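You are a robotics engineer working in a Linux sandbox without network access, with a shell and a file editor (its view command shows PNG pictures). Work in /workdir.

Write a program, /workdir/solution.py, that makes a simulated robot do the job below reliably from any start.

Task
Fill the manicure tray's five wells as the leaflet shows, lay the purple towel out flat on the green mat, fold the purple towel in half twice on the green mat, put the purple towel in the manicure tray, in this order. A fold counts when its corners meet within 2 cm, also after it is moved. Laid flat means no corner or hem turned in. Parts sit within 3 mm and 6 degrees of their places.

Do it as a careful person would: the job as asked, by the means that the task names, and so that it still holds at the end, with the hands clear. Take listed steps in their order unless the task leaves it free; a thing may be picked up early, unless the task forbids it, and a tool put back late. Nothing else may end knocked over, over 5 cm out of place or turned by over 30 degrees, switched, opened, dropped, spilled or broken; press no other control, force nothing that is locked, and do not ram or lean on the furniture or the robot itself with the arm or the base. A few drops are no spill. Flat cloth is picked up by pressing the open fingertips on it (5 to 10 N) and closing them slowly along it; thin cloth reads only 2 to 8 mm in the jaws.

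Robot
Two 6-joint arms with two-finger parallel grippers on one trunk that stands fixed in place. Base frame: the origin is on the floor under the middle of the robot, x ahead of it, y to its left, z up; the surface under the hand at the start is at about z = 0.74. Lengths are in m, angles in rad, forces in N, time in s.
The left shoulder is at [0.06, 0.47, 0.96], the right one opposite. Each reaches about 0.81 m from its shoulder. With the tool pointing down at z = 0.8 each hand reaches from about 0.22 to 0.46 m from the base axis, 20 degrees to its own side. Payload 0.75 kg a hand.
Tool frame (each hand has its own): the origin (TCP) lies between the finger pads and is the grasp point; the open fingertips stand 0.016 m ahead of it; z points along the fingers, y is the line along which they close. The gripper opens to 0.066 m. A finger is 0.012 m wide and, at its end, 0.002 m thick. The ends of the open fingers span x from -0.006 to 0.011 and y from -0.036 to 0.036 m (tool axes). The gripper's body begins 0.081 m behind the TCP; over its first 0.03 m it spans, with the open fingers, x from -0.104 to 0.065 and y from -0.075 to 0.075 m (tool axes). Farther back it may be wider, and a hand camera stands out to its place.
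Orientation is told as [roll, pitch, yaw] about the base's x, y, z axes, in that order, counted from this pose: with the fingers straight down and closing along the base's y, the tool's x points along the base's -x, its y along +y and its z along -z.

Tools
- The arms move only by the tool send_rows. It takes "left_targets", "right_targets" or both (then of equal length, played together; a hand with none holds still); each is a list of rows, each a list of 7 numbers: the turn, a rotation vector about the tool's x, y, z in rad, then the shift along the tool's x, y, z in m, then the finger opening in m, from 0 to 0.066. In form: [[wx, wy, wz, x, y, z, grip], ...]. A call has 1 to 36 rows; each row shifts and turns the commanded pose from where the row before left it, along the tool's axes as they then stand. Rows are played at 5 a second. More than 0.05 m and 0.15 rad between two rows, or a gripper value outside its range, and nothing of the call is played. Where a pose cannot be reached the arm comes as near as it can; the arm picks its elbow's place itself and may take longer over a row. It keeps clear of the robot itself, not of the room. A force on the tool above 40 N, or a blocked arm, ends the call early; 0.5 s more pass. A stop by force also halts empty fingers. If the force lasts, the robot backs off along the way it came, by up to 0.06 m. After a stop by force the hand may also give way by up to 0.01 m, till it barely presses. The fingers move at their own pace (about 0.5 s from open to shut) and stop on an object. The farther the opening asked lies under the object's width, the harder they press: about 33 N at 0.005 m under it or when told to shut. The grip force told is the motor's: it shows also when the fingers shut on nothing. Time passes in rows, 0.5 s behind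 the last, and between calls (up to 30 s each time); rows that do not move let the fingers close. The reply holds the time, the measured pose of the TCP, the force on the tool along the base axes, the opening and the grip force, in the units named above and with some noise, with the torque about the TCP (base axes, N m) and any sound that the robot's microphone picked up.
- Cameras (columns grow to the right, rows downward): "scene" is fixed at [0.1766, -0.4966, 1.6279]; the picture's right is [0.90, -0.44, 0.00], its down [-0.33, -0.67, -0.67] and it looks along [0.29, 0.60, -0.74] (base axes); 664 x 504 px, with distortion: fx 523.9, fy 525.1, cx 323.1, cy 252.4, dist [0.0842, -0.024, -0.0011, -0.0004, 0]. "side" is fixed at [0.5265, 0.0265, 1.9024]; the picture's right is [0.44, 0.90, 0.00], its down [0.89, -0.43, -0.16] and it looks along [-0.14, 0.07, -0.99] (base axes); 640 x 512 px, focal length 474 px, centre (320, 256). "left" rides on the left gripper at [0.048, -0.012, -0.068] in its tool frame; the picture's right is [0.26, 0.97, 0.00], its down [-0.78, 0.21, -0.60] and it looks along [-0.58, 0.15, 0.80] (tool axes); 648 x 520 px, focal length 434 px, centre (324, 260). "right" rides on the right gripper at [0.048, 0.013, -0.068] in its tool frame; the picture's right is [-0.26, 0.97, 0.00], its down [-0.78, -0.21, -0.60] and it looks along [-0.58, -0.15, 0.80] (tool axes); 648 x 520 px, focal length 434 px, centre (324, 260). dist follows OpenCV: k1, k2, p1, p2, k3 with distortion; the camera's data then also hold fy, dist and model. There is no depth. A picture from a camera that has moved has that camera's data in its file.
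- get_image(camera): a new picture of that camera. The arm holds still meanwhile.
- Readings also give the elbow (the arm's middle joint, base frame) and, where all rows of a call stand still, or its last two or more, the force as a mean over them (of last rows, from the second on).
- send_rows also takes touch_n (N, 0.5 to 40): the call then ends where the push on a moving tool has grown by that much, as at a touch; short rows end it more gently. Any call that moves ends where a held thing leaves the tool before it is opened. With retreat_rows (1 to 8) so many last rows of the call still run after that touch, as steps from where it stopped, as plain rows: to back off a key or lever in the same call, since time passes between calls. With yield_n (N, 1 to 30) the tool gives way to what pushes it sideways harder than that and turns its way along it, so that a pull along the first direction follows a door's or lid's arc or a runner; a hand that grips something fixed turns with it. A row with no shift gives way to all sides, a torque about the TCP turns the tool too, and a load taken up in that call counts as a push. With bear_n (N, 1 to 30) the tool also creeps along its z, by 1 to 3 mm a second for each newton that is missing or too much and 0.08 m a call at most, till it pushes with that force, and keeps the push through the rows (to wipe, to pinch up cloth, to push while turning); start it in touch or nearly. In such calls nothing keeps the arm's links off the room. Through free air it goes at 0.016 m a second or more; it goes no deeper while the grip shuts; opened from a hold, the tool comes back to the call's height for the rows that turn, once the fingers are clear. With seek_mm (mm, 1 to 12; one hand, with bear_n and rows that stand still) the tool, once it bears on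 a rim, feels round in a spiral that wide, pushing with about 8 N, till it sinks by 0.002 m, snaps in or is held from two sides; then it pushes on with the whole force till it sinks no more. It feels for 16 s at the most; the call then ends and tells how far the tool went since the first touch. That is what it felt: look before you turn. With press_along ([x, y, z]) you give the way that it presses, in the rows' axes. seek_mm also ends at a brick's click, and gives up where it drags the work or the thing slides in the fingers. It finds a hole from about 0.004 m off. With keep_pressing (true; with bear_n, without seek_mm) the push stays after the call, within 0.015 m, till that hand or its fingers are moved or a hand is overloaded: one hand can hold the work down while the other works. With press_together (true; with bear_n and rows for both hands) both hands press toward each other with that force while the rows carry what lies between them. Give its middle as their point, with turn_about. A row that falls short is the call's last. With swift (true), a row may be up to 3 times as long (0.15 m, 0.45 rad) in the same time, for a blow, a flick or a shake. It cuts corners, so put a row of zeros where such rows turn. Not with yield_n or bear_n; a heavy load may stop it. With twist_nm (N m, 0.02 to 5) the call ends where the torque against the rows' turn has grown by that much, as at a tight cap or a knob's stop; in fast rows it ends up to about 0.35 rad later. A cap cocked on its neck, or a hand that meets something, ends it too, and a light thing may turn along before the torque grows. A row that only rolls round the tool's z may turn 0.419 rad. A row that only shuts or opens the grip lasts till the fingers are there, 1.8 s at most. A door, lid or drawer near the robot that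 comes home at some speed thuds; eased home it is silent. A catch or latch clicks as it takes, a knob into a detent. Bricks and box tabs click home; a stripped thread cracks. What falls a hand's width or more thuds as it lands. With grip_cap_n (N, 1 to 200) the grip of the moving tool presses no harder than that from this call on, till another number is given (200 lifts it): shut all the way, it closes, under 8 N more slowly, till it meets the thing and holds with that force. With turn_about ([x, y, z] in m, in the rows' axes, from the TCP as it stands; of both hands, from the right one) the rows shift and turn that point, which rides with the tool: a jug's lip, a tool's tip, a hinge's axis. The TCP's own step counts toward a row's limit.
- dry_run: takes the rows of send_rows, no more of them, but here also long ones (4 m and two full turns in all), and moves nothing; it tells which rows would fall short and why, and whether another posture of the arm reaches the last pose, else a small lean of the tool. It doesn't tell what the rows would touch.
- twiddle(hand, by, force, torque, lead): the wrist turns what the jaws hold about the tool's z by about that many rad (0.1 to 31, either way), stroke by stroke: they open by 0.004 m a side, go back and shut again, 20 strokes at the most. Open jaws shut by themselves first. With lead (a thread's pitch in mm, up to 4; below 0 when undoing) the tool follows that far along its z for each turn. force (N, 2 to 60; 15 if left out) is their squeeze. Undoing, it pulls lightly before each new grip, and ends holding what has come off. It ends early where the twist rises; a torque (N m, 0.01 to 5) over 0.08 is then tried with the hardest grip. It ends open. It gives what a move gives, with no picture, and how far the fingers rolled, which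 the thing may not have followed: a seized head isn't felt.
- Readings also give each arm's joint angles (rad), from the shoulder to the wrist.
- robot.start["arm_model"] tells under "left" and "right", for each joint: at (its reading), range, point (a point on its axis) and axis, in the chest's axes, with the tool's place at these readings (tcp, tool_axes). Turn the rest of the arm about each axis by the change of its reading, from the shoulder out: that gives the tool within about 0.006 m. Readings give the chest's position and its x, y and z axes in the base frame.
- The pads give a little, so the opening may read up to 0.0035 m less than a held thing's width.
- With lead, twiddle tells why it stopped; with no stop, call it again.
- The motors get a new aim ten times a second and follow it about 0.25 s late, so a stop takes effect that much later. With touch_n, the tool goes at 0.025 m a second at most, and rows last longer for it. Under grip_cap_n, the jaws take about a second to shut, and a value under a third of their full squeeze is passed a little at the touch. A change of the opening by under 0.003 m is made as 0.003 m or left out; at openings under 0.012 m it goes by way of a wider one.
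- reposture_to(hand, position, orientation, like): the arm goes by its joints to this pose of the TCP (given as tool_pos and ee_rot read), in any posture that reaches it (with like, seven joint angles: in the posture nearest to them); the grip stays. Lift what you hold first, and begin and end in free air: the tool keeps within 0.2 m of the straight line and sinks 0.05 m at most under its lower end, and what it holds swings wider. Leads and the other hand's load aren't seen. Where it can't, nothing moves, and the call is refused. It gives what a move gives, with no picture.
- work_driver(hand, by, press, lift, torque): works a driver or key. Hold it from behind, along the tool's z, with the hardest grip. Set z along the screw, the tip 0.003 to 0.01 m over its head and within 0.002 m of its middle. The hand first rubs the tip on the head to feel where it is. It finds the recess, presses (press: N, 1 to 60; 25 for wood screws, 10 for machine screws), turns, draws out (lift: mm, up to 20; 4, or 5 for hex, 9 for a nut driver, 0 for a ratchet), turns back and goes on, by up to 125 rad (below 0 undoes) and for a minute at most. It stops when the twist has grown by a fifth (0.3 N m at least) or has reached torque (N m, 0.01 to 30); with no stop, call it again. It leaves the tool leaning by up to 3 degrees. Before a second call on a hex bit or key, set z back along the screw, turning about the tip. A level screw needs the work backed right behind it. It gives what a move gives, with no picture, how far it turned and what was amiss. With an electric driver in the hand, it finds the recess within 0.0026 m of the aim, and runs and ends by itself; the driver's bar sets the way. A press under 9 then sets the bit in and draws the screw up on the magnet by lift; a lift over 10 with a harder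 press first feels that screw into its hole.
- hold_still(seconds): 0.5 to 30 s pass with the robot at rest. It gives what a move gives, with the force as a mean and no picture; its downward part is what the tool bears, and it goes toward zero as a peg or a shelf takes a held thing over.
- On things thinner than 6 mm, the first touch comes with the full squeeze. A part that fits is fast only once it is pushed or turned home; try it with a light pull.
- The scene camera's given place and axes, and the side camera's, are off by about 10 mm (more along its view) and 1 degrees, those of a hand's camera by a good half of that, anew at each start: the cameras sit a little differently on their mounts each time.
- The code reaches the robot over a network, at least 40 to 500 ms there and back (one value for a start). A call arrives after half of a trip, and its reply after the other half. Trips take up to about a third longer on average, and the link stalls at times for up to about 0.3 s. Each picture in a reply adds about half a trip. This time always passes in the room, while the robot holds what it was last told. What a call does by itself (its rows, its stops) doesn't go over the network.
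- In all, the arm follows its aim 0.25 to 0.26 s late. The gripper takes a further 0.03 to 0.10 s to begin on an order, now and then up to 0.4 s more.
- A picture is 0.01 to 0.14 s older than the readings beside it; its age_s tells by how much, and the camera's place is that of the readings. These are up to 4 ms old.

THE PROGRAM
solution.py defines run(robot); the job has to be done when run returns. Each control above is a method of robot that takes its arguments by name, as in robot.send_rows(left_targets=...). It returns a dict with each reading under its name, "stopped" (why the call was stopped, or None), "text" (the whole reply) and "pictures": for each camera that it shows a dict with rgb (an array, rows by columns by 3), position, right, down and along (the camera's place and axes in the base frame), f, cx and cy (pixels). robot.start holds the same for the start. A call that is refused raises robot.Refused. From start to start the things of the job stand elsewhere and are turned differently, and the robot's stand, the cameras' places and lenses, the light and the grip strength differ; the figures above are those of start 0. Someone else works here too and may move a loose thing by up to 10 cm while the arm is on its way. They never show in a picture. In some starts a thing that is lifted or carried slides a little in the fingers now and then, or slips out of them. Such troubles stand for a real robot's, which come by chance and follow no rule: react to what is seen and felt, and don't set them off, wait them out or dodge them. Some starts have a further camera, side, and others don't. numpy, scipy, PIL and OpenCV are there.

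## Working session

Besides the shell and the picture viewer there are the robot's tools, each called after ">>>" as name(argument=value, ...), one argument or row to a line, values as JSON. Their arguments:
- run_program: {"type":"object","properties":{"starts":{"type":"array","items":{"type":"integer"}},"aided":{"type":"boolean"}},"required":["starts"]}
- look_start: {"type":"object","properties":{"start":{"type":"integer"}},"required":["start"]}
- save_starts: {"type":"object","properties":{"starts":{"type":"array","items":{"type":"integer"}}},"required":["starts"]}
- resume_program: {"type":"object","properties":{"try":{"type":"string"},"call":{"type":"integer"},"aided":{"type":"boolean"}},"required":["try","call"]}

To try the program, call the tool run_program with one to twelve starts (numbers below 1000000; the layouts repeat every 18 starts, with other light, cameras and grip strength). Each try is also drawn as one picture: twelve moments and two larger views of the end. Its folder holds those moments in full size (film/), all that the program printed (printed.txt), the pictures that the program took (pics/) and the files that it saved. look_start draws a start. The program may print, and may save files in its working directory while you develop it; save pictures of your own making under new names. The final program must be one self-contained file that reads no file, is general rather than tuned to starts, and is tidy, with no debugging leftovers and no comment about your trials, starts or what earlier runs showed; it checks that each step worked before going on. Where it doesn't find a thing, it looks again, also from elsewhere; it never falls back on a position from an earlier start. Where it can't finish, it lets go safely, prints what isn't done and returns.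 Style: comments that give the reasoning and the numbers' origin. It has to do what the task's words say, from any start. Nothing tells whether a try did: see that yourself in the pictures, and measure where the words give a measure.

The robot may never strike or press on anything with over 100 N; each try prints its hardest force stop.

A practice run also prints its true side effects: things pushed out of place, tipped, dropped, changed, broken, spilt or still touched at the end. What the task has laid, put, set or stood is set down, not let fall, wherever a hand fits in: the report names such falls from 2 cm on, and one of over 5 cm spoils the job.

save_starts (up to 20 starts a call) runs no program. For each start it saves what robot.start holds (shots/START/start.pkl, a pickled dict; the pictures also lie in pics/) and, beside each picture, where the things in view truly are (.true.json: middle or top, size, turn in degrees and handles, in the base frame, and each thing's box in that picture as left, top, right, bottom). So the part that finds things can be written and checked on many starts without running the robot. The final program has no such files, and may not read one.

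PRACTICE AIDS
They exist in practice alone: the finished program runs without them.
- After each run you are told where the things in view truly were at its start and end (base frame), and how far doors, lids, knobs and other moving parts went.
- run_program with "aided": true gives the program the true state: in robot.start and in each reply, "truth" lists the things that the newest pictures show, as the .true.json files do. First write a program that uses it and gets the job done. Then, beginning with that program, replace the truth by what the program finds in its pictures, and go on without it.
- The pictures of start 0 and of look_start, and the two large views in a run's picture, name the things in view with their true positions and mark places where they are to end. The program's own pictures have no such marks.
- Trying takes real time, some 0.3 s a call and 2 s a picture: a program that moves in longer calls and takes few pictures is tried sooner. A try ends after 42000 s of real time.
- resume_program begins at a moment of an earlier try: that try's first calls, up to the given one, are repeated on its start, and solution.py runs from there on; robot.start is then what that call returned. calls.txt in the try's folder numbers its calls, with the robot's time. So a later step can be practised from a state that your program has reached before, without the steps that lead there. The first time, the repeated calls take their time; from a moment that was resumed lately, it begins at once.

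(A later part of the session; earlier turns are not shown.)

```bash
cd /workdir && cat src/d_rig.py src/f_bench.py
```

```text
# ======================================================================================
# Moving the arms
# ======================================================================================

OTHER = {"left": "right", "right": "left"}


class Setback(Exception):
    """A step went wrong in a way that a fresh look and a new attempt may mend."""


class Failure(Exception):
    """The job cannot be finished."""


def box_points(low, high, spacing):
    """Points that cover the surface of a box."""
    axes = [np.linspace(a, b, max(2, int(round((b - a) / spacing)) + 1)) for a, b in zip(low, high)]
    points = np.stack(np.meshgrid(*axes), axis=-1).reshape(-1, 3)
    return points[np.any((points == low) | (points == high), axis=1)]


def finger_points():
    points = []
    for z in (0.016, 0.010, 0.003, -0.005, -0.014, -0.024, -0.034, -0.045, -0.057, -0.07):
        x0, x1, y0, y1 = (np.interp(-z, -FINGER[:, 0], FINGER[:, i]) for i in range(1, 5))
        points += [[x, y, z] for x in np.linspace(x0, x1, 2 + int((x1 - x0) / 0.011)) for y in (y0, y1)]
    return np.array(points)


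# The rigid parts of a hand in its tool frame, measured in the other hand's pictures:
# rail, motor and wrist, the bracket on one side, the camera on the other.
HAND_BOXES = (((-0.025, -0.075, -0.105), (0.025, 0.075, -0.081)), ((-0.035, -0.035, -0.235), (0.035, 0.035, -0.105)),
              ((-0.106, -0.028, -0.148), (-0.05, 0.028, -0.103)), ((0.04, -0.025, -0.092), (0.066, 0.025, -0.068)))
HAND_POINTS = np.vstack([box_points(low, high, 0.024) for low, high in HAND_BOXES])
FINGER_POINTS = finger_points()


def jaw_points(width):
    one = FINGER_POINTS + [0, width / 2, 0]
    return np.vstack([one, one * [1, -1, 1]])


def arm_points(side, tool):
    """Points on the hand, without its fingers, and on the forearm's underside and flanks."""
    q = joints_for(side, tool)
    elbow = SHOULDER[side] + turn_z(MIRROR[side] * q[0]) @ turn([0, q[1], 0]) @ UPPER_ARM
    spine = np.linspace(tool.outer([0, 0, -HAND]), elbow, 10)[:7]
    flank = 0.04 * at_height(left_of(outward(side, elbow)), 0.0)
    return np.vstack([tool.outer(HAND_POINTS), spine - 0.035 * UP, spine + flank, spine - flank])


def box_distance(points, low, high):
    beyond = np.maximum(np.asarray(low) - points, points - np.asarray(high))
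    return norm(np.maximum(beyond, 0)) + np.minimum(beyond.max(axis=-1), 0)


class Rig:
    """The robot, driven by true tool poses in the table's frame."""

    def __init__(self, robot):
        self.robot, self.reply = robot, robot.start
        self.cal = Calibration(robot.start)
        self.fixed_cameras = [name for name in robot.start["pictures"] if name not in SHOULDER]
        self.command = {side: read_pose(self.reply, side) for side in SHOULDER}   # rows count from this
        self.aim = dict(self.command)                          # where each tool is meant to be
        self.trim = {side: np.zeros(6) for side in SHOULDER}   # extra command that overcomes friction
        self.grip = {side: OPEN for side in SHOULDER}
        self.adrift = set()                                    # arms whose command is only guessed
        self.gains = {}

    # ---- sensing ----

    def tool(self, side):
        return self.cal.true_tool(side, read_pose(self.reply, side), read_joints(self.reply, side))

    def width(self, side):
        return self.reply[side + "_width"]

    def look(self, camera, picture=None):
        picture = picture or self.robot.get_image(camera=camera)["pictures"][camera]
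        view = View(camera, picture, self.gains.get(camera))
        self.gains[camera] = view.gains
        if camera in SHOULDER:
            view.joints = read_joints(self.reply, camera)
            self.hide_fingers(view, self.width(camera))
        view.pose, view.tray = self.cal.camera_pose(view), self.cal.frame("tray")
        for side in SHOULDER.keys() - {camera}:
            self._hide_arm(view, side)
        return view

    def hide_fingers(self, view, width):
        for sign in (-1, 1):
            for i in range(4):
                corners = view.project(finger_corners(FINGER[i:i + 2], width, sign), self.cal.mount[view.camera])
                view.hidden |= grown(hull_mask(view.shape, corners), 3 if i == 0 else 8)

    def _hide_arm(self, view, side):
        tool = self.tool(side)
        joints = joint_frames(side, read_joints(self.reply, side))[0]
        cube = box_points([-0.045] * 3, [0.045] * 3, 1)
        solids = [tool.outer(box_points(low, high, 1)) for low, high in HAND_BOXES]
        solids += [tool.outer(finger_corners(FINGER, self.width(side), sign)) for sign in (-1, 1)]
        solids += [np.vstack([cube + joints[i], cube + joints[i + 1]]) for i in (1, 2)]
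        mask = np.zeros(view.shape, bool)
        for solid in solids:
            if view.pose.inner(solid)[:, 2].min() > 0.03:
                mask |= hull_mask(view.shape, view.project(solid))
        view.hidden |= grown(mask, 3)

    # ---- moving ----

    def follow(self, paths, step=0.03, grips=None, rest=0, **options):
        """Take one or both tools through their lists of poses, in step with each other.

        `step` is the most metres per row, `grips` the openings to reach evenly on the way,
        and `rest` the number of still rows at the end.
        """
        for side in paths:
            if read_joints(self.reply, side)[2] < 0.2:   # the elbow is bent the wrong way
                self.adrift.add(side)
                self.refresh_command(side)
        lines = {side: [self.command[side]] + [
            within_reach(side, self.cal.reading_for(side, pose).nudged(self.trim[side])) for pose in path]
            for side, path in paths.items()}
        # Rows that each leg needs; a row may turn by 0.15 rad at the most.
        legs = np.max([[max(norm(b.p - a.p) / step, norm(a.twist_to(b)[:3]) / min(0.14, 8 * step), 1e-6)
                        for a, b in zip(line, line[1:])] for line in lines.values()], axis=0)
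        stops = np.r_[0, np.cumsum(legs)]
        count = int(np.ceil(stops[-1]))
        progress = np.interp(np.linspace(0, stops[-1], count + 1), stops, np.arange(len(stops)))
        rows = {}
        for side, line in lines.items():
            poses = [line[int(s)].blend(line[min(int(s) + 1, len(line) - 1)], s % 1) for s in progress]
            poses[1:-1] = [drawn_in(side, pose) for pose in poses[1:-1]]
            openings = np.interp(progress[1:], [0, len(line) - 1], [self.grip[side], {**self.grip, **(grips or {})}[side]])
            moves = [a.inv() @ b for a, b in zip(poses, poses[1:])]
            rows[side] = [[*turn_of(move.R), *move.p, opening] for move, opening in zip(moves, openings)]
            rows[side] += [[0.0] * 6 + [openings[-1]]] * rest
            self.command[side], self.aim[side] = line[-1], paths[side][-1]
        self._play(rows, options)

    def set_jaws(self, openings, **options):
        """Run each named hand's jaws through its list of openings; the arms hold still."""
        self._play({side: [[0.0] * 6 + [opening] for opening in series] for side, series in openings.items()}, options)

    def _play(self, rows, options):
        for first in range(0, len(next(iter(rows.values()))), 36):   # a call takes 36 rows at the most
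            targets = {side + "_targets": np.array(part[first:first + 36], float).tolist() for side, part in rows.items()}
            self.reply = self.robot.send_rows(**targets, **options)
            self.grip.update({side: targets[side + "_targets"][-1][6] for side in rows})
            short = [key for key in self.reply if "out of reach" in key]
            if self.reply["stopped"] or short:
                for side in rows:
                    self.command[side], self.aim[side] = read_pose(self.reply, side), self.tool(side)
                    self.trim[side][:] = 0
                    self.adrift.add(side)
                if self.reply["stopped"]:
                    raise Setback(f"the move was stopped: {self.reply['stopped']}")

    def move(self, side, pose, step=0.03, **options):
        self.follow({side: [pose]}, step, **options)

    def refresh_command(self, side):
        """After a stop, make the commanded pose known again by naming it outright."""
        if side in self.adrift:
            self.adrift.discard(side)
            pose = within_reach(side, self.command[side])
            try:
                self.reply = self.robot.reposture_to(
                    hand=side, position=pose.p.tolist(), like=np.insert(joints_for(side, pose), 2, 0.0).tolist(),
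                    orientation=Rotation.from_matrix(pose.R @ DOWN_POSE).as_euler("xyz").tolist())
                self.command[side] = pose
            except self.robot.Refused:
                pass   # the guess is good to a centimetre, which the trim makes up for

    def miss(self, side):
        """The twist from where the tool is to where it is meant to be."""
        return self.tool(side).twist_to(self.aim[side])

    def retrim(self, side, gain=0.85):
        """Lean the command against the soft joints' lag, for the moves that follow."""
        limit = np.r_[[0.06] * 3, [0.025] * 3]
        self.trim[side] = np.clip(self.trim[side] + gain * self.miss(side), -limit, limit)

    def creep(self, goals, shares, step=0.02):
        """Go straight to the goals in stages, and trim after each.

        Friction holds a joint back by the same amount as long as it keeps its direction,
        so what one stage measures is right for the next.
        """
        starts = dict(self.aim)
        for share in shares:
            self.follow({side: [starts[side].blend(goal, share)] for side, goal in goals.items()}, step)
            for side in goals:
                self.retrim(side)


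# ======================================================================================
# The workplace: what stands where, and how a hand gets about in it
# ======================================================================================

TRAVEL_Z = TABLE_Z + 0.22   # a carried bottle clears a standing one at this height of the TCP

# The bench's fixed surroundings in the mat's frame, measured in the scene camera's pictures.
WALL_Y = 0.575              # the wall on the left
TABLE_FRONT = -0.225        # the table's front edge
BOARDS = ((0.19, -0.26, 0.26), (0.135, -1.1, -0.48))   # leaflet stands: front foot x, y from, y to
BOARD_SLOPE, BOARD_HEIGHT = 0.6, 0.27                  # they lean back by 0.6 rad
OTHER_KIT = ((-0.15, -1.1, 0.0), (0.15, -0.565, 0.05))  # someone else's work, to the right
PLINTH = ((-0.3, -0.7, 0.0), (0.18, 0.7, 0.845))       # the robot's own, in the base frame


class Bench:
    """What is known of the things on the table, and the moves that keep clear of them."""

    def __init__(self, rig):
        self.rig, self.cal = rig, rig.cal
        self.places = {}     # part -> pose of its foot, for the parts that stand or lie about
        self.loads = {}      # side -> (part, its pose in the tool's frame)
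        self.heap = None     # search tree of points in the towel, as long as that is only in the way

    @property
    def mat(self):
        return self.cal.frame("mat")

    @property
    def tray(self):
        return self.cal.frame("tray")

    def ground(self, xy):
        """The points of the table, the mat or the tray that lie at these places."""
        points = at_height(xy, TABLE_Z)
        for landmark, size in LANDMARKS.items():
            local = self.cal.frame(landmark).inner(points)[..., :2]
            points[..., 2] = np.where(np.all(np.abs(local) < size[:2] / 2, axis=-1), TABLE_Z + size[2], points[..., 2])
        sunken = box_distance(self.tray.inner(points)[..., :2], *COMPARTMENT) < 0
        points[..., 2] = np.where(sunken, TABLE_Z + TRAY_FLOOR, points[..., 2])
        return points

    # ---- clearance ----

    def gap(self, points, ignore=(), ground=True):
        """The least distance from these points to anything known."""
        local = self.mat.inner(points)
        gaps = [WALL_Y - local[:, 1], box_distance(local, *OTHER_KIT), box_distance(points, *PLINTH)]
        for foot, y_from, y_to in BOARDS:
            front = (foot - local[:, 0]) * np.cos(BOARD_SLOPE) + local[:, 2] * np.sin(BOARD_SLOPE)
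            gaps.append(np.max([front, y_from - local[:, 1], local[:, 1] - y_to, local[:, 2] - BOARD_HEIGHT], axis=0))
        if ground:
            gaps.append(points[:, 2] - MAT_Z)
        if "tray" not in ignore:
            size = LANDMARKS["tray"]
            gaps.append(box_distance(self.tray.inner(points), size * [-0.5, -0.5, 0], size * [0.5, 0.5, 1]))
        gaps += [part.distance(pose.inner(points)) for part, pose in self.places.items() if part not in ignore]
        if self.heap is not None:   # soft, and known only by a hull that is too large
            gaps.append(0.004 + self.heap.query(points, distance_upper_bound=0.04)[0])
        return float(np.min(gaps))

    def room(self, side, tool, width=OPEN, ignore=(), touching=False):
        """The gap round the arm at a pose; with `touching`, the fingertips may be on the ground."""
        body, jaws = arm_points(side, tool), jaw_points(width)
        if side in self.loads and self.loads[side][0] not in ignore:
            part, held = self.loads[side]
            jaws = np.vstack([jaw_points(part.grip_width), held.outer(part.skin)])
        return min(self.gap(body, ignore), self.gap(tool.outer(jaws), ignore, ground=not touching))

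    def apart(self, side, tool, other=None):
        """The gap between this arm at a pose and the other one, where it is or at `other`."""
        other = other or self.rig.aim[OTHER[side]]
        clouds = [np.vstack([arm_points(arm, pose), pose.outer(jaw_points(OPEN))])[::2]
                  for arm, pose in ((side, tool), (OTHER[side], other))]
        return float(cdist(*clouds).min())

    def allows(self, side, tool, spare=0.012):
        return reachable(side, tool, -0.015) and reachable(side, self.cal.reading_for(side, tool), spare)

    # ---- travel ----

    def hub(self, side, yaw=None):
        """A pose in free air in front of the shoulder, where the hand can turn any way."""
        place = SHOULDER[side] + [0.27, MIRROR[side] * 0.10, 0.05]
        return Pose(place, tool_axes(heading(outward(side, place)) if yaw is None else yaw))

    def _swing(self, side, start, end):
        """Poses from start to end with the joints moving evenly, so that none runs into its stop."""
        first, last = joints_for(side, start), joints_for(side, end)
        path = []
        for share in np.linspace(0, 1, 3 + int(np.abs(last - first).max() / 0.2))[1:-1]:
            pose = joint_frames(side, first + share * (last - first))[2]
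            path.append(pose.shifted(UP * max(0.0, min(start.p[2], end.p[2]) - pose.p[2])))
        return path + [end]

    def route(self, side, goal, height=TRAVEL_Z):
        """Up to the travel height, across, and down; by way of the hub where that gives more room."""
        start = self.rig.aim[side]
        up, over = (pose.shifted(UP * max(0.0, height - pose.p[2])) for pose in (start, goal))
        best = None
        for pull in (0.0, 0.3, 0.6, 1.0):
            stops = [up]
            for end in (up, over) if pull else ():
                q, home = joints_for(side, end), joints_for(side, self.hub(side))
                stops.append(joint_frames(side, q + pull * (home - q) * [1, 1, 1, 1, 1, 0])[2])
            path = [pose for a, b in zip(stops, stops[1:] + [over]) for pose in self._swing(side, a, b)]
            room = min(self.room(side, pose) for pose in path[:-1])
            if best is None or room > best[0] + 0.003:
                best = (room, path)
            if room > min(0.03, self.room(side, up), self.room(side, over)) - 0.002:
                break
        return [up] + best[1] + [goal]

    def low_height(self, side, goal):
        """The lowest travel height at which hand and load keep 2 cm from everything, or nearest to that."""
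        def room(height):
            route = self.route(side, goal, height)[1:-1]
            between = [a.blend(b, share) for a, b in zip(route, route[1:]) for share in (0.25, 0.5, 0.75)]
            return min(0.02, *(self.room(side, pose) for pose in route + between))

        best = (-np.inf, None)
        for height in max(self.rig.aim[side].p[2], goal.p[2]) + np.array([0.0, 0.025, 0.05, 0.08, 0.12]):
            best = max(best, (round(room(height), 3), -height))
            if best[0] >= 0.02:
                break
        return -best[1]

    def travel(self, goals, height=TRAVEL_Z, step=0.035, **options):
        routes = {}
        for side, goal in goals.items():
            if side in self.rig.adrift:
                self.rig.move(side, self.route(side, goal, height)[0])
                self.rig.refresh_command(side)
            self.rig.trim[side][:] = 0
            routes[side] = self.route(side, goal, height)
        count = max(len(route) for route in routes.values())
        routes = {side: route + route[-1:] * (count - len(route)) for side, route in routes.items()}
        if len(routes) == 2 and min(self.apart("left", *pair) for pair in zip(routes["left"], routes["right"])) < 0.05:
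            first = max(SHOULDER, key=lambda side: MIRROR[side] * self.rig.aim[side].p[1])   # it is in the other's way
            self.rig.follow({first: routes.pop(first)}, step, **options)
        self.rig.follow(routes, step, **options)

    # ---- looking ----

    def viewpoint(self, side, target, yaw, distance, lean=0.0, other=None):
        """A tool pose that has the target in the gap between the open fingers, or None.

        The hand leans outward by as much more than `lean` as it takes to get there. It keeps
        away from the other hand, if that one's pose is given as `other`.
        """
        window = unit([-0.4, -0.1 * MIRROR[side], 0.9])
        bearing = heading(outward(side, target))
        for extra in np.arange(0, 1.0, 0.07):
            for twist in (0.0, 0.3, -0.3):
                R = tool_axes(yaw + twist, lean + extra, bearing)
                tool = Pose(target - R @ (window * distance + self.cal.told_mount[side].p), R)
                if (tool.p[0] > 0.2 and self.allows(side, tool) and self.room(side, tool) > 0.035
                        and (other is None or self.apart(side, tool, other) > 0.07)):
                    return tool
        return None

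    def fixed_views(self, pictures=None):
        """Pictures of the fixed cameras, leaving out one that is dazzled."""
        views = [self.rig.look(camera, pictures and pictures[camera]) for camera in self.rig.fixed_cameras]
        return [view for view in views if np.median(view.value) < 0.93 and view.paint("green").any()]

    def clutter(self, view):
        """Where the parts are in a view, with a margin."""
        poses = {**self.places, **{part: self.rig.tool(side) @ held for side, (part, held) in self.loads.items()}}
        mask = np.zeros(view.shape, bool)
        for part, pose in poses.items():
            points = pose.outer(part.skin + 0.005 * unit((part.skin - UP * part.height / 2) / [1, 1, 3]))
            if view.pose.inner(points)[:, 2].min() > 0.01:
                mask |= hull_mask(view.shape, view.project(points))
        return grown(mask, 5)

    def mark(self, view, slack=0.02, landmarks=tuple(LANDMARKS)):
        clutter = self.clutter(view)
        for landmark in landmarks:
            mark_landmark(view, landmark, self.cal.frame(landmark), slack, clutter)

    def find_landmarks_roughly(self):
        pictures = self.rig.robot.start["pictures"]
        views = [self.rig.look(side, pictures[side]) for side in SHOULDER] + self.fixed_views(pictures)
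        for yaw in (0.0, 0.8, -0.8, None):
            found = {landmark: search_landmark(views, landmark) for landmark in LANDMARKS}
            if all(place is not None for place in found.values()):
                for landmark, place in found.items():
                    self.cal.put(landmark, place)
                return
            if yaw is not None:
                self.rig.follow({side: [self.hub(side, yaw * MIRROR[side])] for side in SHOULDER}, rest=1)
                views += [self.rig.look(side) for side in SHOULDER] + self.fixed_views()
        raise Setback("the mat or the tray is nowhere to be seen")

    def survey(self):
        """Calibrate by showing both hand cameras the landmarks from many sides. Returns the views."""
        self.find_landmarks_roughly()
        half = LANDMARKS["mat"] / 2
        middle, tray = self.mat.p, self.tray.p
        near_left, far_left, near_right, far_right = (self.mat.outer(half * [x, y, 0]) for y in (1, -1) for x in (-1, 1))
        # (target, yaw, distance, lean): the yaws and leans vary so that each wrist joint's error shows.
        tour = {"left": [(tray, 1.1, 0.36, 0), (tray, 0.1, 0.40, 0), (tray, 0.0, 0.36, 0.5), (far_left, -0.6, 0.36, 0.3),
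                         (middle, -1.2, 0.50, 0.2), (tray, -1.3, 0.34, 0.2), (near_left, -2.3, 0.32, 0),
                         (near_left, -0.6, 0.33, 0), (near_left, 1.2, 0.36, 0)],
                "right": [(middle, 1.2, 0.48, 0.2), (far_right, 0.6, 0.36, 0.3), (near_right, 2.3, 0.30, 0),
                          (far_right, 2.0, 0.36, 0.3), (near_right, 0.9, 0.42, 0.4), (near_right, 0.3, 0.32, 0),
                          (far_right, -0.7, 0.36, 0.3), (near_right, -1.0, 0.34, 0), (near_right, 1.5, 0.38, 0)]}
        views = []
        for stop in range(len(tour["left"])):
            goals = {side: self.viewpoint(side, *tour[side][stop]) or self.hub(side) for side in SHOULDER}
            self.travel(goals, rest=1)
            views += [self.rig.look(side) for side in SHOULDER]
            if stop in (2, 5):
                views += self.fixed_views()
        for side in SHOULDER:
            own = [view for view in views if view.camera == side]
            self.cal.mount[side] = fit_camera_mount(own, self.cal.told_mount[side])
            for view in own:
                view.hidden[:] = False
                self.rig.hide_fingers(view, OPEN)
        for view in views:
            self.mark(view, 0.08, ["mat"])
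        self.cal.adjust(views, [80, 60, 40, 25, 15, 8, 5, 3], learn=False)
        self.find_tray(views)
        for view in views:
            self.mark(view, 0.05)
        self.cal.adjust(views, [80, 60, 40, 25, 15, 8, 5, 3, 2, 1.5, 1.5])
        return views

    def find_tray(self, views):
        place = search_landmark(views, "tray")
        if place is None:
            raise Setback("the tray is nowhere to be seen")
        self.cal.put("tray", turn_wells_forward(views, place))

    def register(self, views):
        """Refine the poses of fresh views by the landmarks' edges. Tells whether the tray is where it was."""
        votes = [tray_votes(view, self.tray, self.clutter(view)) for view in views]
        in_place = sum(np.sum(~vote) for vote in votes) < 30 + 0.08 * sum(map(len, votes))
        for view in views:
            self.mark(view, landmarks=LANDMARKS if in_place else ["mat"])
        self.cal.loosen("tray", [0.001, 0.001, 0.004])   # it is light, and a part going in may nudge it
        self.cal.adjust(views, [12, 6, 3, 2, 1.5])
        return in_place

    def sweep(self):
        """Registered pictures of the whole workplace from several sides; follows the tray if it has moved."""
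        views = []
        for spot_left, spot_right, yaw in (((0.1, 0.42), (-0.05, -0.05), 0.5), ((-0.12, 0.45), (-0.1, -0.35), -0.4),
                                           ((-0.08, 0.15), (0.0, -0.35), 1.2), ((0.05, 0.42), (-0.1, -0.3), 0.1)):
            self.travel({side: self.viewpoint(side, self.mat.outer([*spot, 0]), yaw * MIRROR[side], 0.4) or self.hub(side)
                         for side, spot in (("left", spot_left), ("right", spot_right)) if side not in self.loads}, rest=1)
            views += [self.rig.look(side) for side in SHOULDER if side not in self.loads]
        views += self.fixed_views()
        if not self.register(views):
            self.find_tray(views)
            for view in views:
                self.mark(view, 0.05)
                view.tray = self.tray
            self.cal.adjust(views, [40, 25, 15, 8, 5, 3, 2, 1.5])
        return views

    def find_heap(self, views):
        """Note where the towel is: in the places that look purple from all sides."""
        spots = Grid(*WORK_AREA, 0.01).xy.reshape(-1, 2)
        masks = [ndimage.binary_fill_holes(view.paint("purple")) for view in views]
        inside = []
        for z in TABLE_Z + np.arange(0.005, 0.1, 0.01):
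            spots = spots[painted_share(views, masks, at_height(spots, z), 3) > 0.85]
            inside += list(at_height(spots, z))
        self.heap = cKDTree(inside) if inside else None
```

```bash
cd /workdir && cat exp/wedge.py exp/w2.py exp/dbg.py exp/e9.py; cat mk.sh res.sh f2.sh
```

```text
from dev import *
G={};exec(lib(),G);globals().update({k:v for k,v in G.items() if k[:2]!='__'})
import sys
np.set_printoptions(precision=1,suppress=True,linewidth=200)
if not os.path.exists('insp.pkl') or os.environ.get('NEW'):
    D=[]
    for run in sorted(os.listdir('runs')):
        if run<'043' or not os.path.exists(f'runs/{run}/log.pkl'): continue
        L=pickle.load(open(f'runs/{run}/log.pkl','rb'));gr={}
        for i,e in enumerate(L):
            if 'insp' in e and e['truth']: e['i']=i;gr.setdefault(tuple(e['insp'][0][0]),[]).append(e)
        D+=[(run,g) for g in gr.values()]
    pickle.dump(D,open('insp.pkl','wb'))
D=pickle.load(open('insp.pkl','rb'))
def mk(e):
    p=dict(e['pic']);p['rgb']=cv2.imdecode(p['rgb'],1)
    v=View(e['cam'],p,e['gains']);v.pose=Pose(*e['pose']);v.hidden=np.unpackbits(e['hidden'])[:v.shape[0]*v.shape[1]].reshape(v.shape)>0;v.e=e;v.bgr=p['rgb'][:,:,::-1]
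    return v
def truth(e):
    x=e['x'][e['slot']['mat']];W=Pose([x[0],x[1],.74],turn_z(x[2]))@Pose(at_height(e['truth']['green matT']['top'],.74),np.eye(3)).inv()
    return W.outer(np.array(e['truth']['purple towel']['own_corners']))
P=dict(F=(3,10,17,24),B=(7,13),MM=1,TOP=9,NM=.99,DIL=3,LO=.003,G0=.008,BACK=.8,RAY=28,GAP=3,B0=6,B1=16,BLUR=9,S=1.0,TH=.2,SEP=2.5,A=24,MIX=.5)
P.update(eval('dict(%s)'%os.environ.get('P','')))
def wedge_map(view, patch, z):
    pixels = view.project(at_height(patch, z))
    image = np.log(sample(view.rgb, pixels) + 0.02).astype(np.float32)
    valid = grown(sample(view.paint('purple').view(np.uint8), pixels)>.5,4) & shrunk(view.shows(pixels),4)
    size=image.shape[1::-1]
    ends=[]
    k=np.zeros(2*P['RAY']+1);m=P['RAY'];k[m+P['GAP']:]=1/(m+1-P['GAP']);k[m-P['B1']:m-P['B0']]=-P['BACK']/(P['B1']-P['B0'])
    for quarter in (0, 90):
        best=np.zeros(image.shape[:2],np.float32)
        for angle in quarter+np.arange(-P['A'],P['A']+1,6):
            M=cv2.getRotationMatrix2D((size[0]/2,size[1]/2),float(angle),1)
            im=cv2.blur(cv2.warpAffine(image,M,size,borderMode=cv2.BORDER_REPLICATE),(P['BLUR'],1))
            g=np.abs(ndimage.gaussian_filter1d(im,P['S'],axis=0,order=1)).max(axis=2)
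            g=np.maximum(ndimage.white_tophat(g,size=(P['TOP'],1))-P['LO'],0)*(g>P['NM']*ndimage.maximum_filter1d(g,3,axis=0))
            g=ndimage.maximum_filter1d(g,P['DIL'],axis=0)
            g=g/(g+P['G0'])
            f=np.array([np.roll(g,-d,axis=1) for d in P['F']]);b=np.array([np.roll(g,d,axis=1) for d in P['B']])
            r=(P['MM']*f.min(0)+(1-P['MM'])*f.mean(0)-P['BACK']*b.min(0)).astype(np.float32)
            best=np.maximum(best,cv2.warpAffine(r,M,size,flags=cv2.WARP_INVERSE_MAP|cv2.INTER_LINEAR))
        ends.append(best)
    return np.minimum(*ends)*valid,image
def detect(views,c,w,z):
    a=towards(heading(w)-.85);s=np.arange(-.04,.07,.0005);ax=np.array([a,left_of(a)])
    patch=c+s[:,None,None]*a+s[None,:,None]*left_of(a)
    maps=[wedge_map(v,patch,z) for v in views]
    zs=np.arange(MAT_Z+.001,z+.022,.0015);vol=np.array([at_height(patch[4:-30:2,4:-30:2],h) for h in zs])
    S=[]
    for v,(m,_) in zip(views,maps):
        q=v.pose.p+(vol-v.pose.p)*((z-v.pose.p[2])/(vol[...,2:]-v.pose.p[2]))
        q=((q[...,:2]-c)@ax.T+.04)/.0005
        S.append(ndimage.map_coordinates(ndimage.gaussian_filter(m,1.),np.moveaxis(q,-1,0),order=1))
    S=np.sort(S,axis=0);S=P['MIX']*S[0]+(1-P['MIX'])*S[1]
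    out=[]
    while len(out)<6:
        i=np.unravel_index(S.argmax(),S.shape)
        if S[i]<.08: break
        out.append((vol[i],S[i]))
        for v in views:
            r=unit(vol[i]-v.pose.p);d=vol-vol[i];S=S*np.where(norm(d-(d@r)[...,None]*r)<P['SEP']/1000,.75,1)
        S[norm((vol-vol[i])*[1,1,.8])<.005]=0
    return out,maps,ax
if not os.environ.get('N'):
  R=[]
  for n,(run,g) in enumerate(D):
    (c,w),z=g[0]['insp'];C=truth(g[-1]);C=C[norm(C[:,:2]-c)<.2] if z<.756 else C;C=C[np.argsort(C[:,2])]
    if z>.756: out=detect([mk(e) for e in g],c,w,z)[0];R.append((n,run,z,c,C,out))
  pickle.dump(R,open('w2.pkl','wb'))
else:
  ims=[];lab=[]
  for n in map(int,os.environ['N'].split()):
    run,g=D[n];(c,w),z=g[0]['insp'];C=truth(g[-1]);V=[mk(e) for e in g];out,maps,ax=detect(V,c,w,z)
    print(n,[round(float(o[1]),2) for o in out])
    for v,(m,im) in zip(V,maps):
        im=(np.clip(np.exp(im)[...,::-1],0,1)**.7*255).astype(np.uint8).copy();mm=cv2.applyColorMap((np.clip(m*1.6,0,1)*255).astype(np.uint8),cv2.COLORMAP_JET)
        f=lambda C:(((v.on_level(v.project(C),z)[:,:2]-c)@ax.T+.04)/.0005)[:,::-1]
        for x in (im,mm):
            dots(x,f(C),(0,255,0),1)
            O=[o[0] for o in out if o[1]>P['TH']]
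            if O: dots(x,f(np.array(O)),(255,255,255),1)
        ims+=[cv2.resize(x[30:170,30:170],None,fx=1.8,fy=1.8) for x in(im,mm)];lab+=[f'{n}','']
  mont(ims,6,'v/m.png',1,lab)

# ---- development only ----
import pickle, time, traceback
np.set_printoptions(precision=1, suppress=True, linewidth=200)
LOG=[]; TRUTH={}; T0=time.time()
def T_up(r):
    for t in r.get('truth') or []: TRUTH[t['name']+('T' if 'top' in t else '')]=t
class Spy:
    def __init__(s,robot): s._r=robot; s.start=robot.start; s.Refused=robot.Refused; s.n=0; s.t=0; T_up(robot.start)
    def __getattr__(s,name):
        def f(**kw):
            s.n+=1; r=getattr(s._r,name)(**kw); T_up(r); s.t=r.get('t',s.t)
            if name=='get_image': s.pic=r['pictures'][kw['camera']]
            ex={k:r[k] for k in r if k not in s.start and 'allow' not in k and 'mean' not in k and k not in('taken','truth','stops so far')}
            if ex or r['stopped']: note('!!',name,r['stopped'],ex)
            return r
        return f
SPY=None
import builtins
NOTES=[]
def note(*a): NOTES.append(' '.join(map(str,(f'[{SPY.n} {SPY.t:.0f}s v{len(LOG)}]',)+a)))
def print(*a,**k): note('##',*a)
_look=Rig.look
def look(self,camera,picture=None):
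    v=_look(self,camera,picture); p=dict(picture or SPY.pic)
    p['rgb']=cv2.imencode('.png',p['rgb'])[1]
    v.idx=len(LOG); e=dict(n=SPY.n,cam=camera,pic=p,truth=dict(TRUTH),x=self.cal.x.copy(),slot=self.cal.slot,tools={k:(self.tool(k).p,self.tool(k).R,self.width(k)) for k in SHOULDER})
    LOG.append(e); v.entry=e; LIVE.add(v)
    return v
import weakref
LIVE=weakref.WeakSet()
cv2.setNumThreads(1)
View.__del__=lambda v:hasattr(v,"entry") and freeze(v)
def freeze(v): v.entry.update(pose=(v.pose.p,v.pose.R),gains=v.gains,hidden=np.packbits(v.hidden),joints=v.joints)
Rig.look=look
def dump():
    for v in LIVE: freeze(v)
    pickle.dump(LOG,open('log.pkl','wb'))
def spied(f):
    def run(robot):
        global SPY
        SPY=Spy(robot)
        try: f(SPY)
        except Exception: note(traceback.format_exc()[-900:]);builtins.print(traceback.format_exc()[-200:])
        dump(); note('end real',round(time.time()-T0),'cpu',round(time.process_time()),'MB',__import__('resource').getrusage(0).ru_maxrss//1000);open('notes.txt','w').write('\n'.join(NOTES)+'\n');builtins.print(NOTES[-1])
    return run
NM=dict(zip(PARTS,['remover bottle','nail buffer block','cuticle cream jar','red polish bottle','pink polish bottle']))
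def true_pose(b,part):
    if NM[part] not in TRUTH: return None
    W=b.mat@Pose(at_height(TRUTH['green matT']['top'],.74),np.eye(3)).inv();t=TRUTH[NM[part]]
    return W@Pose(t['centre'],turn_z(np.radians(t['yaw']-90))),t['tilt']
def vs_truth(b,part,pose):
    t=true_pose(b,part)
    if t is None: return ''
    return 'err',(pose.outer(UP*part.height/2)-t[0].p)*1000,'yaw %.0f'%np.degrees(wrap(heading(pose.R[:,0])-heading(t[0].R[:,0]),np.pi/2 if part.square else 2*np.pi)),'tilt %.0f/%s'%(np.degrees(np.arccos(min(1,pose.R[2,2]))),t[1])
def hook(cls,name,after=None,before=None):
    f=getattr(cls,name)
    def g(self,*a,**k):
        if before: before(self,*a)
        r=f(self,*a,**k)
        if after: after(self,r,*a)
        return r
    setattr(cls,name,g)
_fp=fit_part;LAST=[0]
def fit_part(views,part,guesses,modes):
    pose,c=_fp(views,part,guesses,modes);LAST[0]=round(float(c),2)
    for v in views: v.entry['fit']=(PARTS.index(part),pose.p,pose.R,c,guesses[0].p,guesses[0].R,np.array(modes))
    return pose,c
hook(Filling,'locate',lambda s,r,p:note('locate',p.name,r.p*1000,LAST,*vs_truth(s.bench,p,r)))
hook(Filling,'plan',lambda s,r,*a:note('plan',r[0],'lean',LEANS[r[1][1]],r[2].p*1000))
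hook(Filling,'expect',lambda s,r,k,*a:note('expect',LAST,'miss',s.rig.miss(k)*1000))
hook(Filling,'measure_hold',lambda s,r,k,*a:note('hold',LAST,'w %.1f'%(s.rig.width(k)*1000),s.bench.loads[k][1].p*1000,'miss',s.rig.miss(k)*1000,*vs_truth(s.bench,s.bench.loads[k][0],r)))
hook(Filling,'release',before=lambda s,k,p:note('release miss',s.rig.miss(k)*1000,'tray',s.rig.cal.x[s.rig.cal.slot['tray']]*1000))
hook(Bench,'sweep',before=lambda s:note('sweep'))
def _mv(s,r,paths,step=0.03,*a):
    if step<=0.01 and VERB: note('   miss',*[s.miss(k)*1000 for k in paths])
VERB=[1]
hook(Rig,'follow',_mv)
def _tr(s,r,views):
    W=s.mat@Pose(at_height(TRUTH['green matT']['top'],.74),np.eye(3)).inv() if TRUTH else None
    for v in views: v.entry['x']=s.cal.x.copy()
    if W and VERB:
        t=W.inv()@s.tray;tt=TRUTH['manicure tray'];note('   reg',r,'tray err',(t.p-tt['centre'])[:2]*1000,'%.1f'%(np.degrees(heading(t.R[:,0]))-tt['yaw']),tt['centre'])
hook(Bench,'register',_tr)
import os,glob
def _enc(o):
    if isinstance(o,Pose): return ('P',o.p,o.R)
    if isinstance(o,Part): return ('Q',PARTS.index(o))
    if isinstance(o,dict): return ('D',[(_enc(k),_enc(v)) for k,v in o.items()])
    return ('V',o)
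def _dec(o):
    return Pose(o[1],o[2]) if o[0]=='P' else PARTS[o[1]] if o[0]=='Q' else {_dec(k):_dec(v) for k,v in o[1]} if o[0]=='D' else o[1]
def ckpt(b,tag,**extra):
    g=b.rig
    d=dict(tag=tag,t=SPY.t,q=np.r_[g.reply['left_joint angles'],g.reply['right_joint angles']],cal=_enc(vars(g.cal)),places=_enc(b.places),extra=_enc(extra),truth=dict(TRUTH),reply={k:v for k,v in g.reply.items() if k!='pictures'},
           rig=_enc({k:v for k,v in vars(g).items() if k not in('robot','reply','cal')}))
    pickle.dump(d,open(f'ckpt_{SPY.n}.pkl','wb'));note('CKPT',tag)
def restore(robot):
    s=robot.start;best=None
    C=[pickle.load(open(f,'rb')) for f in glob.glob('/workdir/runs/*/ckpt_*.pkl')] if not EMB else pickle.loads(__import__('base64').b64decode(EMB))
    q=np.r_[s['left_joint angles'],s['right_joint angles']] if 'left_joint angles' in s else None
    d=min(C,key=lambda d:abs(d['t']-s['t'])*.01+(0 if q is None else norm(d['q']-q)))
    note('restored',d['tag'],d['t'],s['t'],None if q is None else norm(d['q']-q))
    g=Rig.__new__(Rig);vars(g).update(_dec(d['rig']));g.robot=robot;g.reply=d['reply'];g.cal=Calibration.__new__(Calibration);vars(g.cal).update(_dec(d['cal']))
    b=Bench(g);b.places=_dec(d['places']);TRUTH.update({**d['truth'],**TRUTH})
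    return b,d['tag'],_dec(d['extra'])
EMB=None
def tw():
    t=TRUTH.get('purple towel')
    return '' if not t else ' '.join(','.join('%d'%round(x*1000-(740 if i==2 else 0)) for i,x in enumerate(c)) for c in t['own_corners'])+' open %s top %d'%(t['lies_open'],t['top_z']*1000-740)
SPYPICS=[1]
def _spy(s,tag,sides):
    if SPYPICS:
        for k in sides: s.rig.look(k)
    note('  ',tag,*['%s w%.1f f%.0f miss%s F%s'%(k[0],s.rig.width(k)*1000,s.rig.reply[k+'_finger_force'],s.rig.miss(k)[3:]*1000,s.rig.reply[k+'_contact_force']) for k in sides],tw())
Hands.spy=_spy
def _fpr(s,r,views,*a):
    for v in views: v.entry['pts']=[(at_height(s.outline[::2],MAT_Z+.002),(0,255,255))]
    note('footprint %.4f'%s.area,*['%d,%d:%d'%(*(c[0]*1000),np.degrees(c[2])) for c in s.corners()[:7]],'|',tw())
hook(Footprint,'__init__',_fpr)
hook(Towel,'hang',lambda s,r,k:note('hang',k,'L %.3f'%r,'nip',s.rig.tool(k).outer(NIP)*1000-[0,0,740],tw()))
hook(Towel,'free_hem',lambda s,r,f:note('free_hem',r and ({k:p.wide.p*1000 for k,p in r[0].items()},r[1:])))
hook(Towel,'lies_flat',lambda s,r,f:note('flat?',r,*(f.quad()*1000),cdist(f.quad(),f.outline).min(1)*1000))
hook(Towel,'inspect',lambda s,r,c,z:(note('inspect',{k:v[0]*1000 for k,v in c.items()},tw()),[v.entry.update(insp=(c[k],z)) for k in r for v in r[k]]))
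for _n in ('fold_lengthwise','fold_across','even_out','stow'):
    hook(Towel,_n,before=lambda s,q,_n=_n:(note('quad',*(q*1000)),ckpt(s.bench,_n,q=q)))
hook(Towel,'open_out',before=lambda s,f:ckpt(s.bench,'open_out',at=f.middle))
hook(Towel,'spread',before=lambda s,*a:ckpt(s.bench,'spread',at=s.last_seen))
def _spy(s,tag,sides):
    if tag in SPYPICS:
        for k in sides: s.rig.look(k)
    note('  ',tag,*['%s w%.1f nip%s miss%s'%(k[0],s.rig.width(k)*1000,(s.rig.tool(k).outer(NIP)*1000-[0,0,740]).round().astype(int),(s.rig.miss(k)[3:]*1000).round().astype(int)) for k in sides],tw() if tag in SPYPICS else '')
Hands.spy=_spy
SPYPICS=['up','laid','high','draped']

def truthc(b):
    W=b.mat@Pose(at_height(TRUTH['green matT']['top'],.74),np.eye(3)).inv()
    return W.outer(np.array(TRUTH['purple towel']['own_corners']))
ORDER=[None]
def result(t,tag,q=None):
    if 'purple towel' not in TRUTH: return
    C=truthc(t.bench)*1000
    if tag=='fold1':
        F=ORDER[0]; o=np.argsort(F[:,1]); r,l=o[:2],o[2:]
        r=r[np.argsort(-F[r,0])]; l=l[np.argsort(F[l,0])]; ORDER.append(np.r_[r,l]); TRUTH['order']=ORDER[-1]
    C=C[TRUTH['order']]
    if tag=='stow':
        c,w=t.berth(np.array([.15,.2])); ax=t.bench.tray.R[:2,:2].T; ax=ax*np.sign(ax@w)[:,None]; q=[c]
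    else: ax=np.array(axes_of(q))
    D=(C[:,:2]-np.array(q[0])*1000)@ax.T
    f=lambda v:','.join('%d'%round(x) for x in v)
    note('RESULT',tag,'A',f(D[0]-D[1]),'B',f(D[3]-D[2]),*(['B-A',f((D[2]+D[3]-D[0]-D[1])/2),'SPREAD %.0f'%cdist(D,D).max()] if tag!='fold1' else []),'|',*[f(np.r_[d,c[2]-740]) for d,c in zip(D,C)],'|',*[f((p-q[0])@ax.T*1000) for p in q[1:]],'turn %.0f'%np.degrees(heading(ax[0])))
hook(Towel,'fold_lengthwise',lambda s,r,q:result(s,'fold1',r),lambda s,q:TRUTH and ORDER.__setitem__(0,truthc(s.bench)))
hook(Towel,'fold_across',lambda s,r,q:(result(s,'fold2',r),note('A seen at',(s.a_end-r[0])*1000,'was',(q[0]-r[0])*1000)))
hook(Towel,'stow',lambda s,r,q:result(s,'stow'))
hook(Towel,'even_out',lambda s,r,q:result(s,'even',r))
ATTEMPTS=2
@spied
def run(robot):
    VERB.clear()
    if robot.start['t']<1:
        rig=Rig(robot);b=Bench(rig);f=Filling(b);f.find_parts(b.survey(),PARTS);f.run()
        t=Towel(b)
        for n in range(2):
            globals().update(VAR[(n+int(robot.start['left_tool_pos'][0]*1e4))%2]);note('RESULT aside',ASIDE)
            t.run()
            for p in PARTS: note('final',p.name,*vs_truth(b,p,f.well(p)))
        return
    b,tag,ex=restore(robot);t=Towel(b)
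    S=['fold_lengthwise','fold_across','even_out','stow']
    if tag in S:
        q=ex['q']
        for n in S[S.index(tag):]: q=getattr(t,n)(q)
        return
    t.last_seen=np.array(TRUTH['purple towel']['centre']);t.run()
SPYPICS=[]

VAR=[dict(ASIDE=.042,ARCH=([(.005,.9,.09,0,.05),(.03,.78,.15,0,.1),(.03,.5,.19,0,.1),(.03,.4,.175,0,.1)],[(.024,.18,.125,0,.2),(.015,.045,.065,0,.3)])),
 dict(ASIDE=.053,ARCH=([(0,.93,.06,.3,0),(.003,.8,.09,.6,0),(.01,.6,.12,.6,0),(.015,.45,.15,.5,0),(.015,.33,.165,.4,0)],[(.012,.17,.13,.2,0),(.006,.06,.08,0,0),(0,.015,.05,0,0)]))]
globals().update(VAR[0])
#!/bin/sh
cd /workdir; cat src/*.py exp/dbg.py exp/$1.py > solution.py; python3 -c "exec(open('solution.py').read())"; date
#!/bin/sh
# res.sh n : result lines of the n newest runs
cd /workdir; for d in $(ls runs | tail -$1); do echo $d; grep "RESULT\|Error\|Setback\|##$2" runs/$d/notes.txt | cut -c1-190; done
#!/bin/sh
cd /workdir; d=$(ls runs | tail -1); date; grep "up \|laid\|RESULT\|Error\|!!" runs/$d/notes.txt | cut -c1-200; C=1 python3 show.py 4 0.55 $(echo $d | sed s/start//) $*
```

```bash
cd /workdir && cat src/b_view.py; sed -n 1,60p src/a_kin.py
```

```text
# ======================================================================================
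# Pictures
# ======================================================================================

# Hue (middle, half width; degrees) and saturation range of each paint after white balance,
# measured in pictures of the things.
PAINTS = {
    "green": (152, 32, 0.19, 0.60),
    "purple": (268, 24, 0.18, 0.80),
    "wood": (35, 14, 0.27, 0.69),
    "orange": (36, 12, 0.62, 1.00),
    "mint": (135, 45, 0.045, 0.16),
    "blue": (209, 14, 0.36, 1.00),
    "red": (355, 11, 0.52, 1.00),
    "pink": (338, 16, 0.19, 0.52),
}


def sample(image, pixels):
    """Bilinear values of an image at [..., (column, row)]."""
    pixels = np.asarray(pixels, float)
    where = [pixels[..., 1].ravel(), pixels[..., 0].ravel()]
    planes = [image] if image.ndim == 2 else np.moveaxis(image, 2, 0)
    values = [ndimage.map_coordinates(plane, where, output=float, order=1, mode="nearest") for plane in planes]
    return np.stack(values, -1).reshape(pixels.shape[:-1] + image.shape[2:])


def disc(radius):
    return cv2.getStructuringElement(cv2.MORPH_ELLIPSE, (2 * radius + 1, 2 * radius + 1))


def grown(mask, radius):
    return cv2.dilate(mask.astype(np.uint8), disc(radius)) > 0


def shrunk(mask, radius):
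    return cv2.erode(mask.astype(np.uint8), disc(radius)) > 0


def blobs(mask, least=1):
    """The connected patches of a mask, largest first."""
    _, labels, stats, _ = cv2.connectedComponentsWithStats(mask.astype(np.uint8))
    areas = stats[1:, cv2.CC_STAT_AREA]
    return [labels == i + 1 for i in np.argsort(-areas)[:16] if areas[i] >= least]


def outlines(mask, smooth=2.0):
    """Each outer contour of a mask as smoothed points with their outward normals."""
    found = []
    for contour in cv2.findContours(mask.astype(np.uint8), cv2.RETR_EXTERNAL, cv2.CHAIN_APPROX_NONE)[0]:
        if len(contour) >= 12:
            points = ndimage.gaussian_filter1d(contour[:, 0].astype(float), smooth, axis=0, mode="wrap")
            found.append((points, left_of(unit(np.roll(points, -1, 0) - np.roll(points, 1, 0)))))
    return found


def white_gains(rgb, guess):
    """Channel gains that make the grey table and walls neutral; `guess` if too little of them shows."""
    pixels = rgb[::4, ::4].reshape(-1, 3).astype(np.float32) + 0.5
    shares = pixels / pixels.mean(1, keepdims=True)
    # A lamp tints along the red-blue axis only, which rules out the mat and the towel.
    usable = (pixels.min(1) > 70) & (pixels.max(1) < 250) & (np.abs(shares[:, 1] - 1) < 0.06)
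    gains = np.array([0.95, 0.99, 1.07], np.float32)
    for spread in (0.22, 0.12):
        grey = usable & (np.ptp(shares * gains, axis=1) < spread)
        if grey.mean() < 0.06:
            return gains if guess is None else guess
        gains = 1 / np.median(shares[grey], axis=0)
    return gains


class View:
    """One picture, its colours, and the best known pose of the camera that took it."""

    def __init__(self, camera, picture, gains=None):
        self.camera = camera
        axes = np.array([picture["right"], picture["down"], picture["along"]], float).T
        self.told = Pose(picture["position"], Rotation.from_matrix(axes).as_matrix())
        self.pose = self.told
        self.f = float(picture["f"])
        self.focal = np.array([self.f, picture.get("fy", self.f)])
        self.centre = np.array([picture["cx"], picture["cy"]]) - 0.5   # indices count pixel middles
        self.dist = np.array(picture.get("dist", np.zeros(5)), float)
        raw = np.asarray(picture["rgb"], np.uint8)
        self.shape = raw.shape[:2]
        self.gains = white_gains(raw, gains)
        self.rgb = cv2.GaussianBlur(raw.astype(np.float32), (0, 0), 0.7) * (self.gains / 255).astype(np.float32)
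        self.hidden = np.zeros(self.shape, bool)   # where the robot itself is in the way
        self.joints = None                         # of the arm that carries the camera
        self.tray = None                           # its frame; it hides the feet of parts in the wells
        self.paints = {}                           # the masks worked out so far
        self.marks = {}                            # rays along the landmarks' outlines

    @property
    def sat(self):
        return cv2.cvtColor(self.rgb, cv2.COLOR_RGB2HSV)[..., 1]

    @property
    def value(self):
        return cv2.cvtColor(self.rgb, cv2.COLOR_RGB2HSV)[..., 2]

    def paint(self, name):
        if name not in self.paints:
            middle, spread, low, high = PAINTS[name]
            hue, sat, value = cv2.split(cv2.cvtColor(self.rgb, cv2.COLOR_RGB2HSV))
            # The hue of nearly black pixels is noise, hence the bound on the chroma.
            self.paints[name] = ((np.abs(np.abs(hue - middle) - 180) > 180 - spread) & (sat > low) & (sat <= high)
                                 & (sat * value > min(0.045, 0.4 * low)))
            if high < 0.2:   # strong light bleaches a pale paint
                self.paints[name] |= self.rgb[..., 1] > 0.98 * self.gains[1]
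        return self.paints[name]

    def pixel_size(self, point):
        return norm(point - self.pose.p) / self.f

    def _bend(self, xy):
        k1, k2, p1, p2, k3 = self.dist
        x, y = xy[..., 0], xy[..., 1]
        r2 = np.minimum(x * x + y * y, 2.0)
        gain = 1 + r2 * (k1 + r2 * (k2 + r2 * k3))
        return np.stack([x * gain + 2 * p1 * x * y + p2 * (r2 + 2 * x * x),
                         y * gain + p1 * (r2 + 2 * y * y) + 2 * p2 * x * y], axis=-1)

    def project(self, points, pose=None):
        local = (pose or self.pose).inner(points)
        flat = np.clip(local[..., :2] / np.maximum(local[..., 2:], 1e-3), -20, 20)
        return self._bend(flat) * self.focal + self.centre

    def rays(self, pixels):
        """Unit rays through pixels, in the camera's own axes."""
        bent = (np.asarray(pixels, float) - self.centre) / self.focal
        flat = bent
        for _ in range(6 if self.dist.any() else 0):
            flat = flat + bent - self._bend(flat)
        return unit(at_height(flat, 1.0))

    def on_level(self, pixels, z):
        rays = self.rays(pixels) @ self.pose.R.T
        return self.pose.p + rays * (z - self.pose.p[2]) / np.minimum(rays[..., 2:], -1e-3)

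    def shows(self, pixels, border=3):
        """Which pixels lie inside the picture and clear of the robot."""
        pixels = np.asarray(pixels, float)
        inside = np.all((pixels >= border) & (pixels <= np.array(self.shape[::-1]) - 1 - border), axis=-1)
        return inside & (sample(self.hidden.view(np.uint8), pixels) == 0)

    def edge_points(self, mask, beyond, most=160):
        """Sub-pixel points of a mask's outline, where the mask `beyond` lies just outside it."""
        found = outlines(mask)
        if not found:
            return np.zeros((0, 2))
        points, normals = (np.vstack(part) for part in zip(*found))
        keep = self.shows(points - 3 * normals) & self.shows(points + 4 * normals)
        for reach in (4, 6):
            keep &= sample(beyond.view(np.uint8), points + reach * normals) > 0.5
        every = int(keep.sum()) // most + 1
        points, normals = points[keep][::every], normals[keep][::every]
        # The edge lies where the tint is half way from inside to outside. Brightness is left
        # out, since contact shadows darken the ground right beside an edge.
        steps = np.arange(-3.0, 4.01, 0.5)
        colours = sample(self.rgb, points[:, None] + steps[:, None] * normals[:, None])
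        tints = colours / (colours.sum(-1, keepdims=True) + 0.02)
        across = (tints[:, 0] - tints[:, -1])[:, None]
        inside = np.clip(((tints - tints[:, -1:]) * across).sum(-1) / ((across ** 2).sum(-1) + 1e-9), 0, 1)
        return points + normals * (steps[0] - 0.25 + 0.5 * inside.sum(1))[:, None]


def box_gap(rays, eye, low, high):
    """Angle by which each ray from `eye` passes outside the outline of a box (all in its axes)."""
    bounds = np.array([low, high]) - eye
    seen = np.array([bounds[0] > 0, bounds[1] < 0])
    planes = []
    for a, b in ((0, 1), (1, 2), (2, 0)):
        for i in (0, 1):
            for j in (0, 1):
                if seen[i, a] != seen[j, b]:   # an outline edge joins a seen and an unseen face
                    plane = np.zeros(3)
                    plane[a], plane[b] = bounds[j, b], -bounds[i, a]
                    planes.append(plane if plane @ (bounds[0] + bounds[1]) < 0 else -plane)
    if not planes:
        return np.full(len(rays), -1.0)
    return (rays @ unit(planes).T).max(axis=1)


def hull_gap(points, corners):
    """Signed distance of plane points from the convex hull of `corners`; negative inside."""
    ring = corners[cv2.convexHull(corners.astype(np.float32), returnPoints=False)[:, 0]]
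    normals = -left_of(unit(np.roll(ring, -1, 0) - ring))
    return (points @ normals.T - (ring * normals).sum(1)).max(axis=-1)


def hull_mask(shape, corners):
    mask = np.zeros(shape, np.uint8)
    cv2.fillConvexPoly(mask, cv2.convexHull(np.round(corners * 8).astype(np.int32)), 1, shift=3)
    return mask > 0


def robust_fit(gaps, guess, spread, scales):
    """Gauss-Newton fit that holds each unknown near its guess and ignores outliers.

    `gaps` maps the unknowns to errors in pixels, `spread` is how far each unknown may be off,
    and `scales` gives, round by round, the error beyond which a point stops counting.
    """
    guess, spread = np.asarray(guess, float), np.asarray(spread, float)
    off = np.zeros(len(guess))
    for scale in scales:
        x = guess + off * spread
        errors = gaps(x)
        slopes = np.array([(gaps(x + step) - errors) / 1e-3 for step in np.diag(spread * 1e-3)])
        weighted = slopes / (1 + (errors / scale) ** 2) ** 2
        off -= np.linalg.solve(weighted @ slopes.T + np.eye(len(x)), weighted @ errors + off)
    x = guess + off * spread
    return x, gaps(x)
import collections
import itertools

import cv2
import numpy as np
from scipy import ndimage
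from scipy.spatial import cKDTree
from scipy.spatial.distance import cdist
from scipy.spatial.transform import Rotation

# ======================================================================================
# Geometry and kinematics
# ======================================================================================

TABLE_Z = 0.74                          # from the robot's data sheet
MAT_Z = TABLE_Z + 0.003                 # the mat is 3 mm thick
OPEN = 0.066                            # widest opening of the jaws
TIP = 0.016                             # the fingertips stand this far ahead of the TCP
UP = np.array([0.0, 0.0, 1.0])
DOWN_POSE = np.diag([-1.0, 1.0, -1.0])  # tool axes when ee_rot reads zero

# Link lengths and joint ranges, taken from robot.start["arm_model"].
SHOULDER = {"left": np.array([0.06, 0.47, 0.96]), "right": np.array([0.06, -0.47, 0.96])}
MIRROR = {"left": -1.0, "right": 1.0}   # the left arm counts its three roll joints backwards
UPPER_ARM = np.array([0.0596, 0.0, 0.3])
FOREARM = 0.3
HAND = 0.1997
# The elbow (straight at 0.2) and the wrist (straight at 0) are kept bent, off their singularities,
# and the forearm is not rolled over.
JOINT_LOW = np.array([-3.0, -1.78, 0.30, -1.8, 0.22, -3.0])
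JOINT_HIGH = np.array([3.0, 1.205, 3.05, 1.8, 2.17, 3.0])
RESERVE = np.array([0, 0, 0, 0.6, 0.06, 0.1])   # planned poses leave this much more for corrections


def unit(v):
    v = np.asarray(v, float)
    return v / np.maximum(np.linalg.norm(v, axis=-1, keepdims=True), 1e-12)


def norm(v):
    return np.linalg.norm(v, axis=-1)


def wrap(angle, period=2 * np.pi):
    return (angle + period / 2) % period - period / 2


def heading(v):
    return np.arctan2(v[1], v[0])


def towards(angle):
    return np.array([np.cos(angle), np.sin(angle)])


def left_of(v):
    v = np.asarray(v, float)
    return np.stack([-v[..., 1], v[..., 0]], axis=-1)
```

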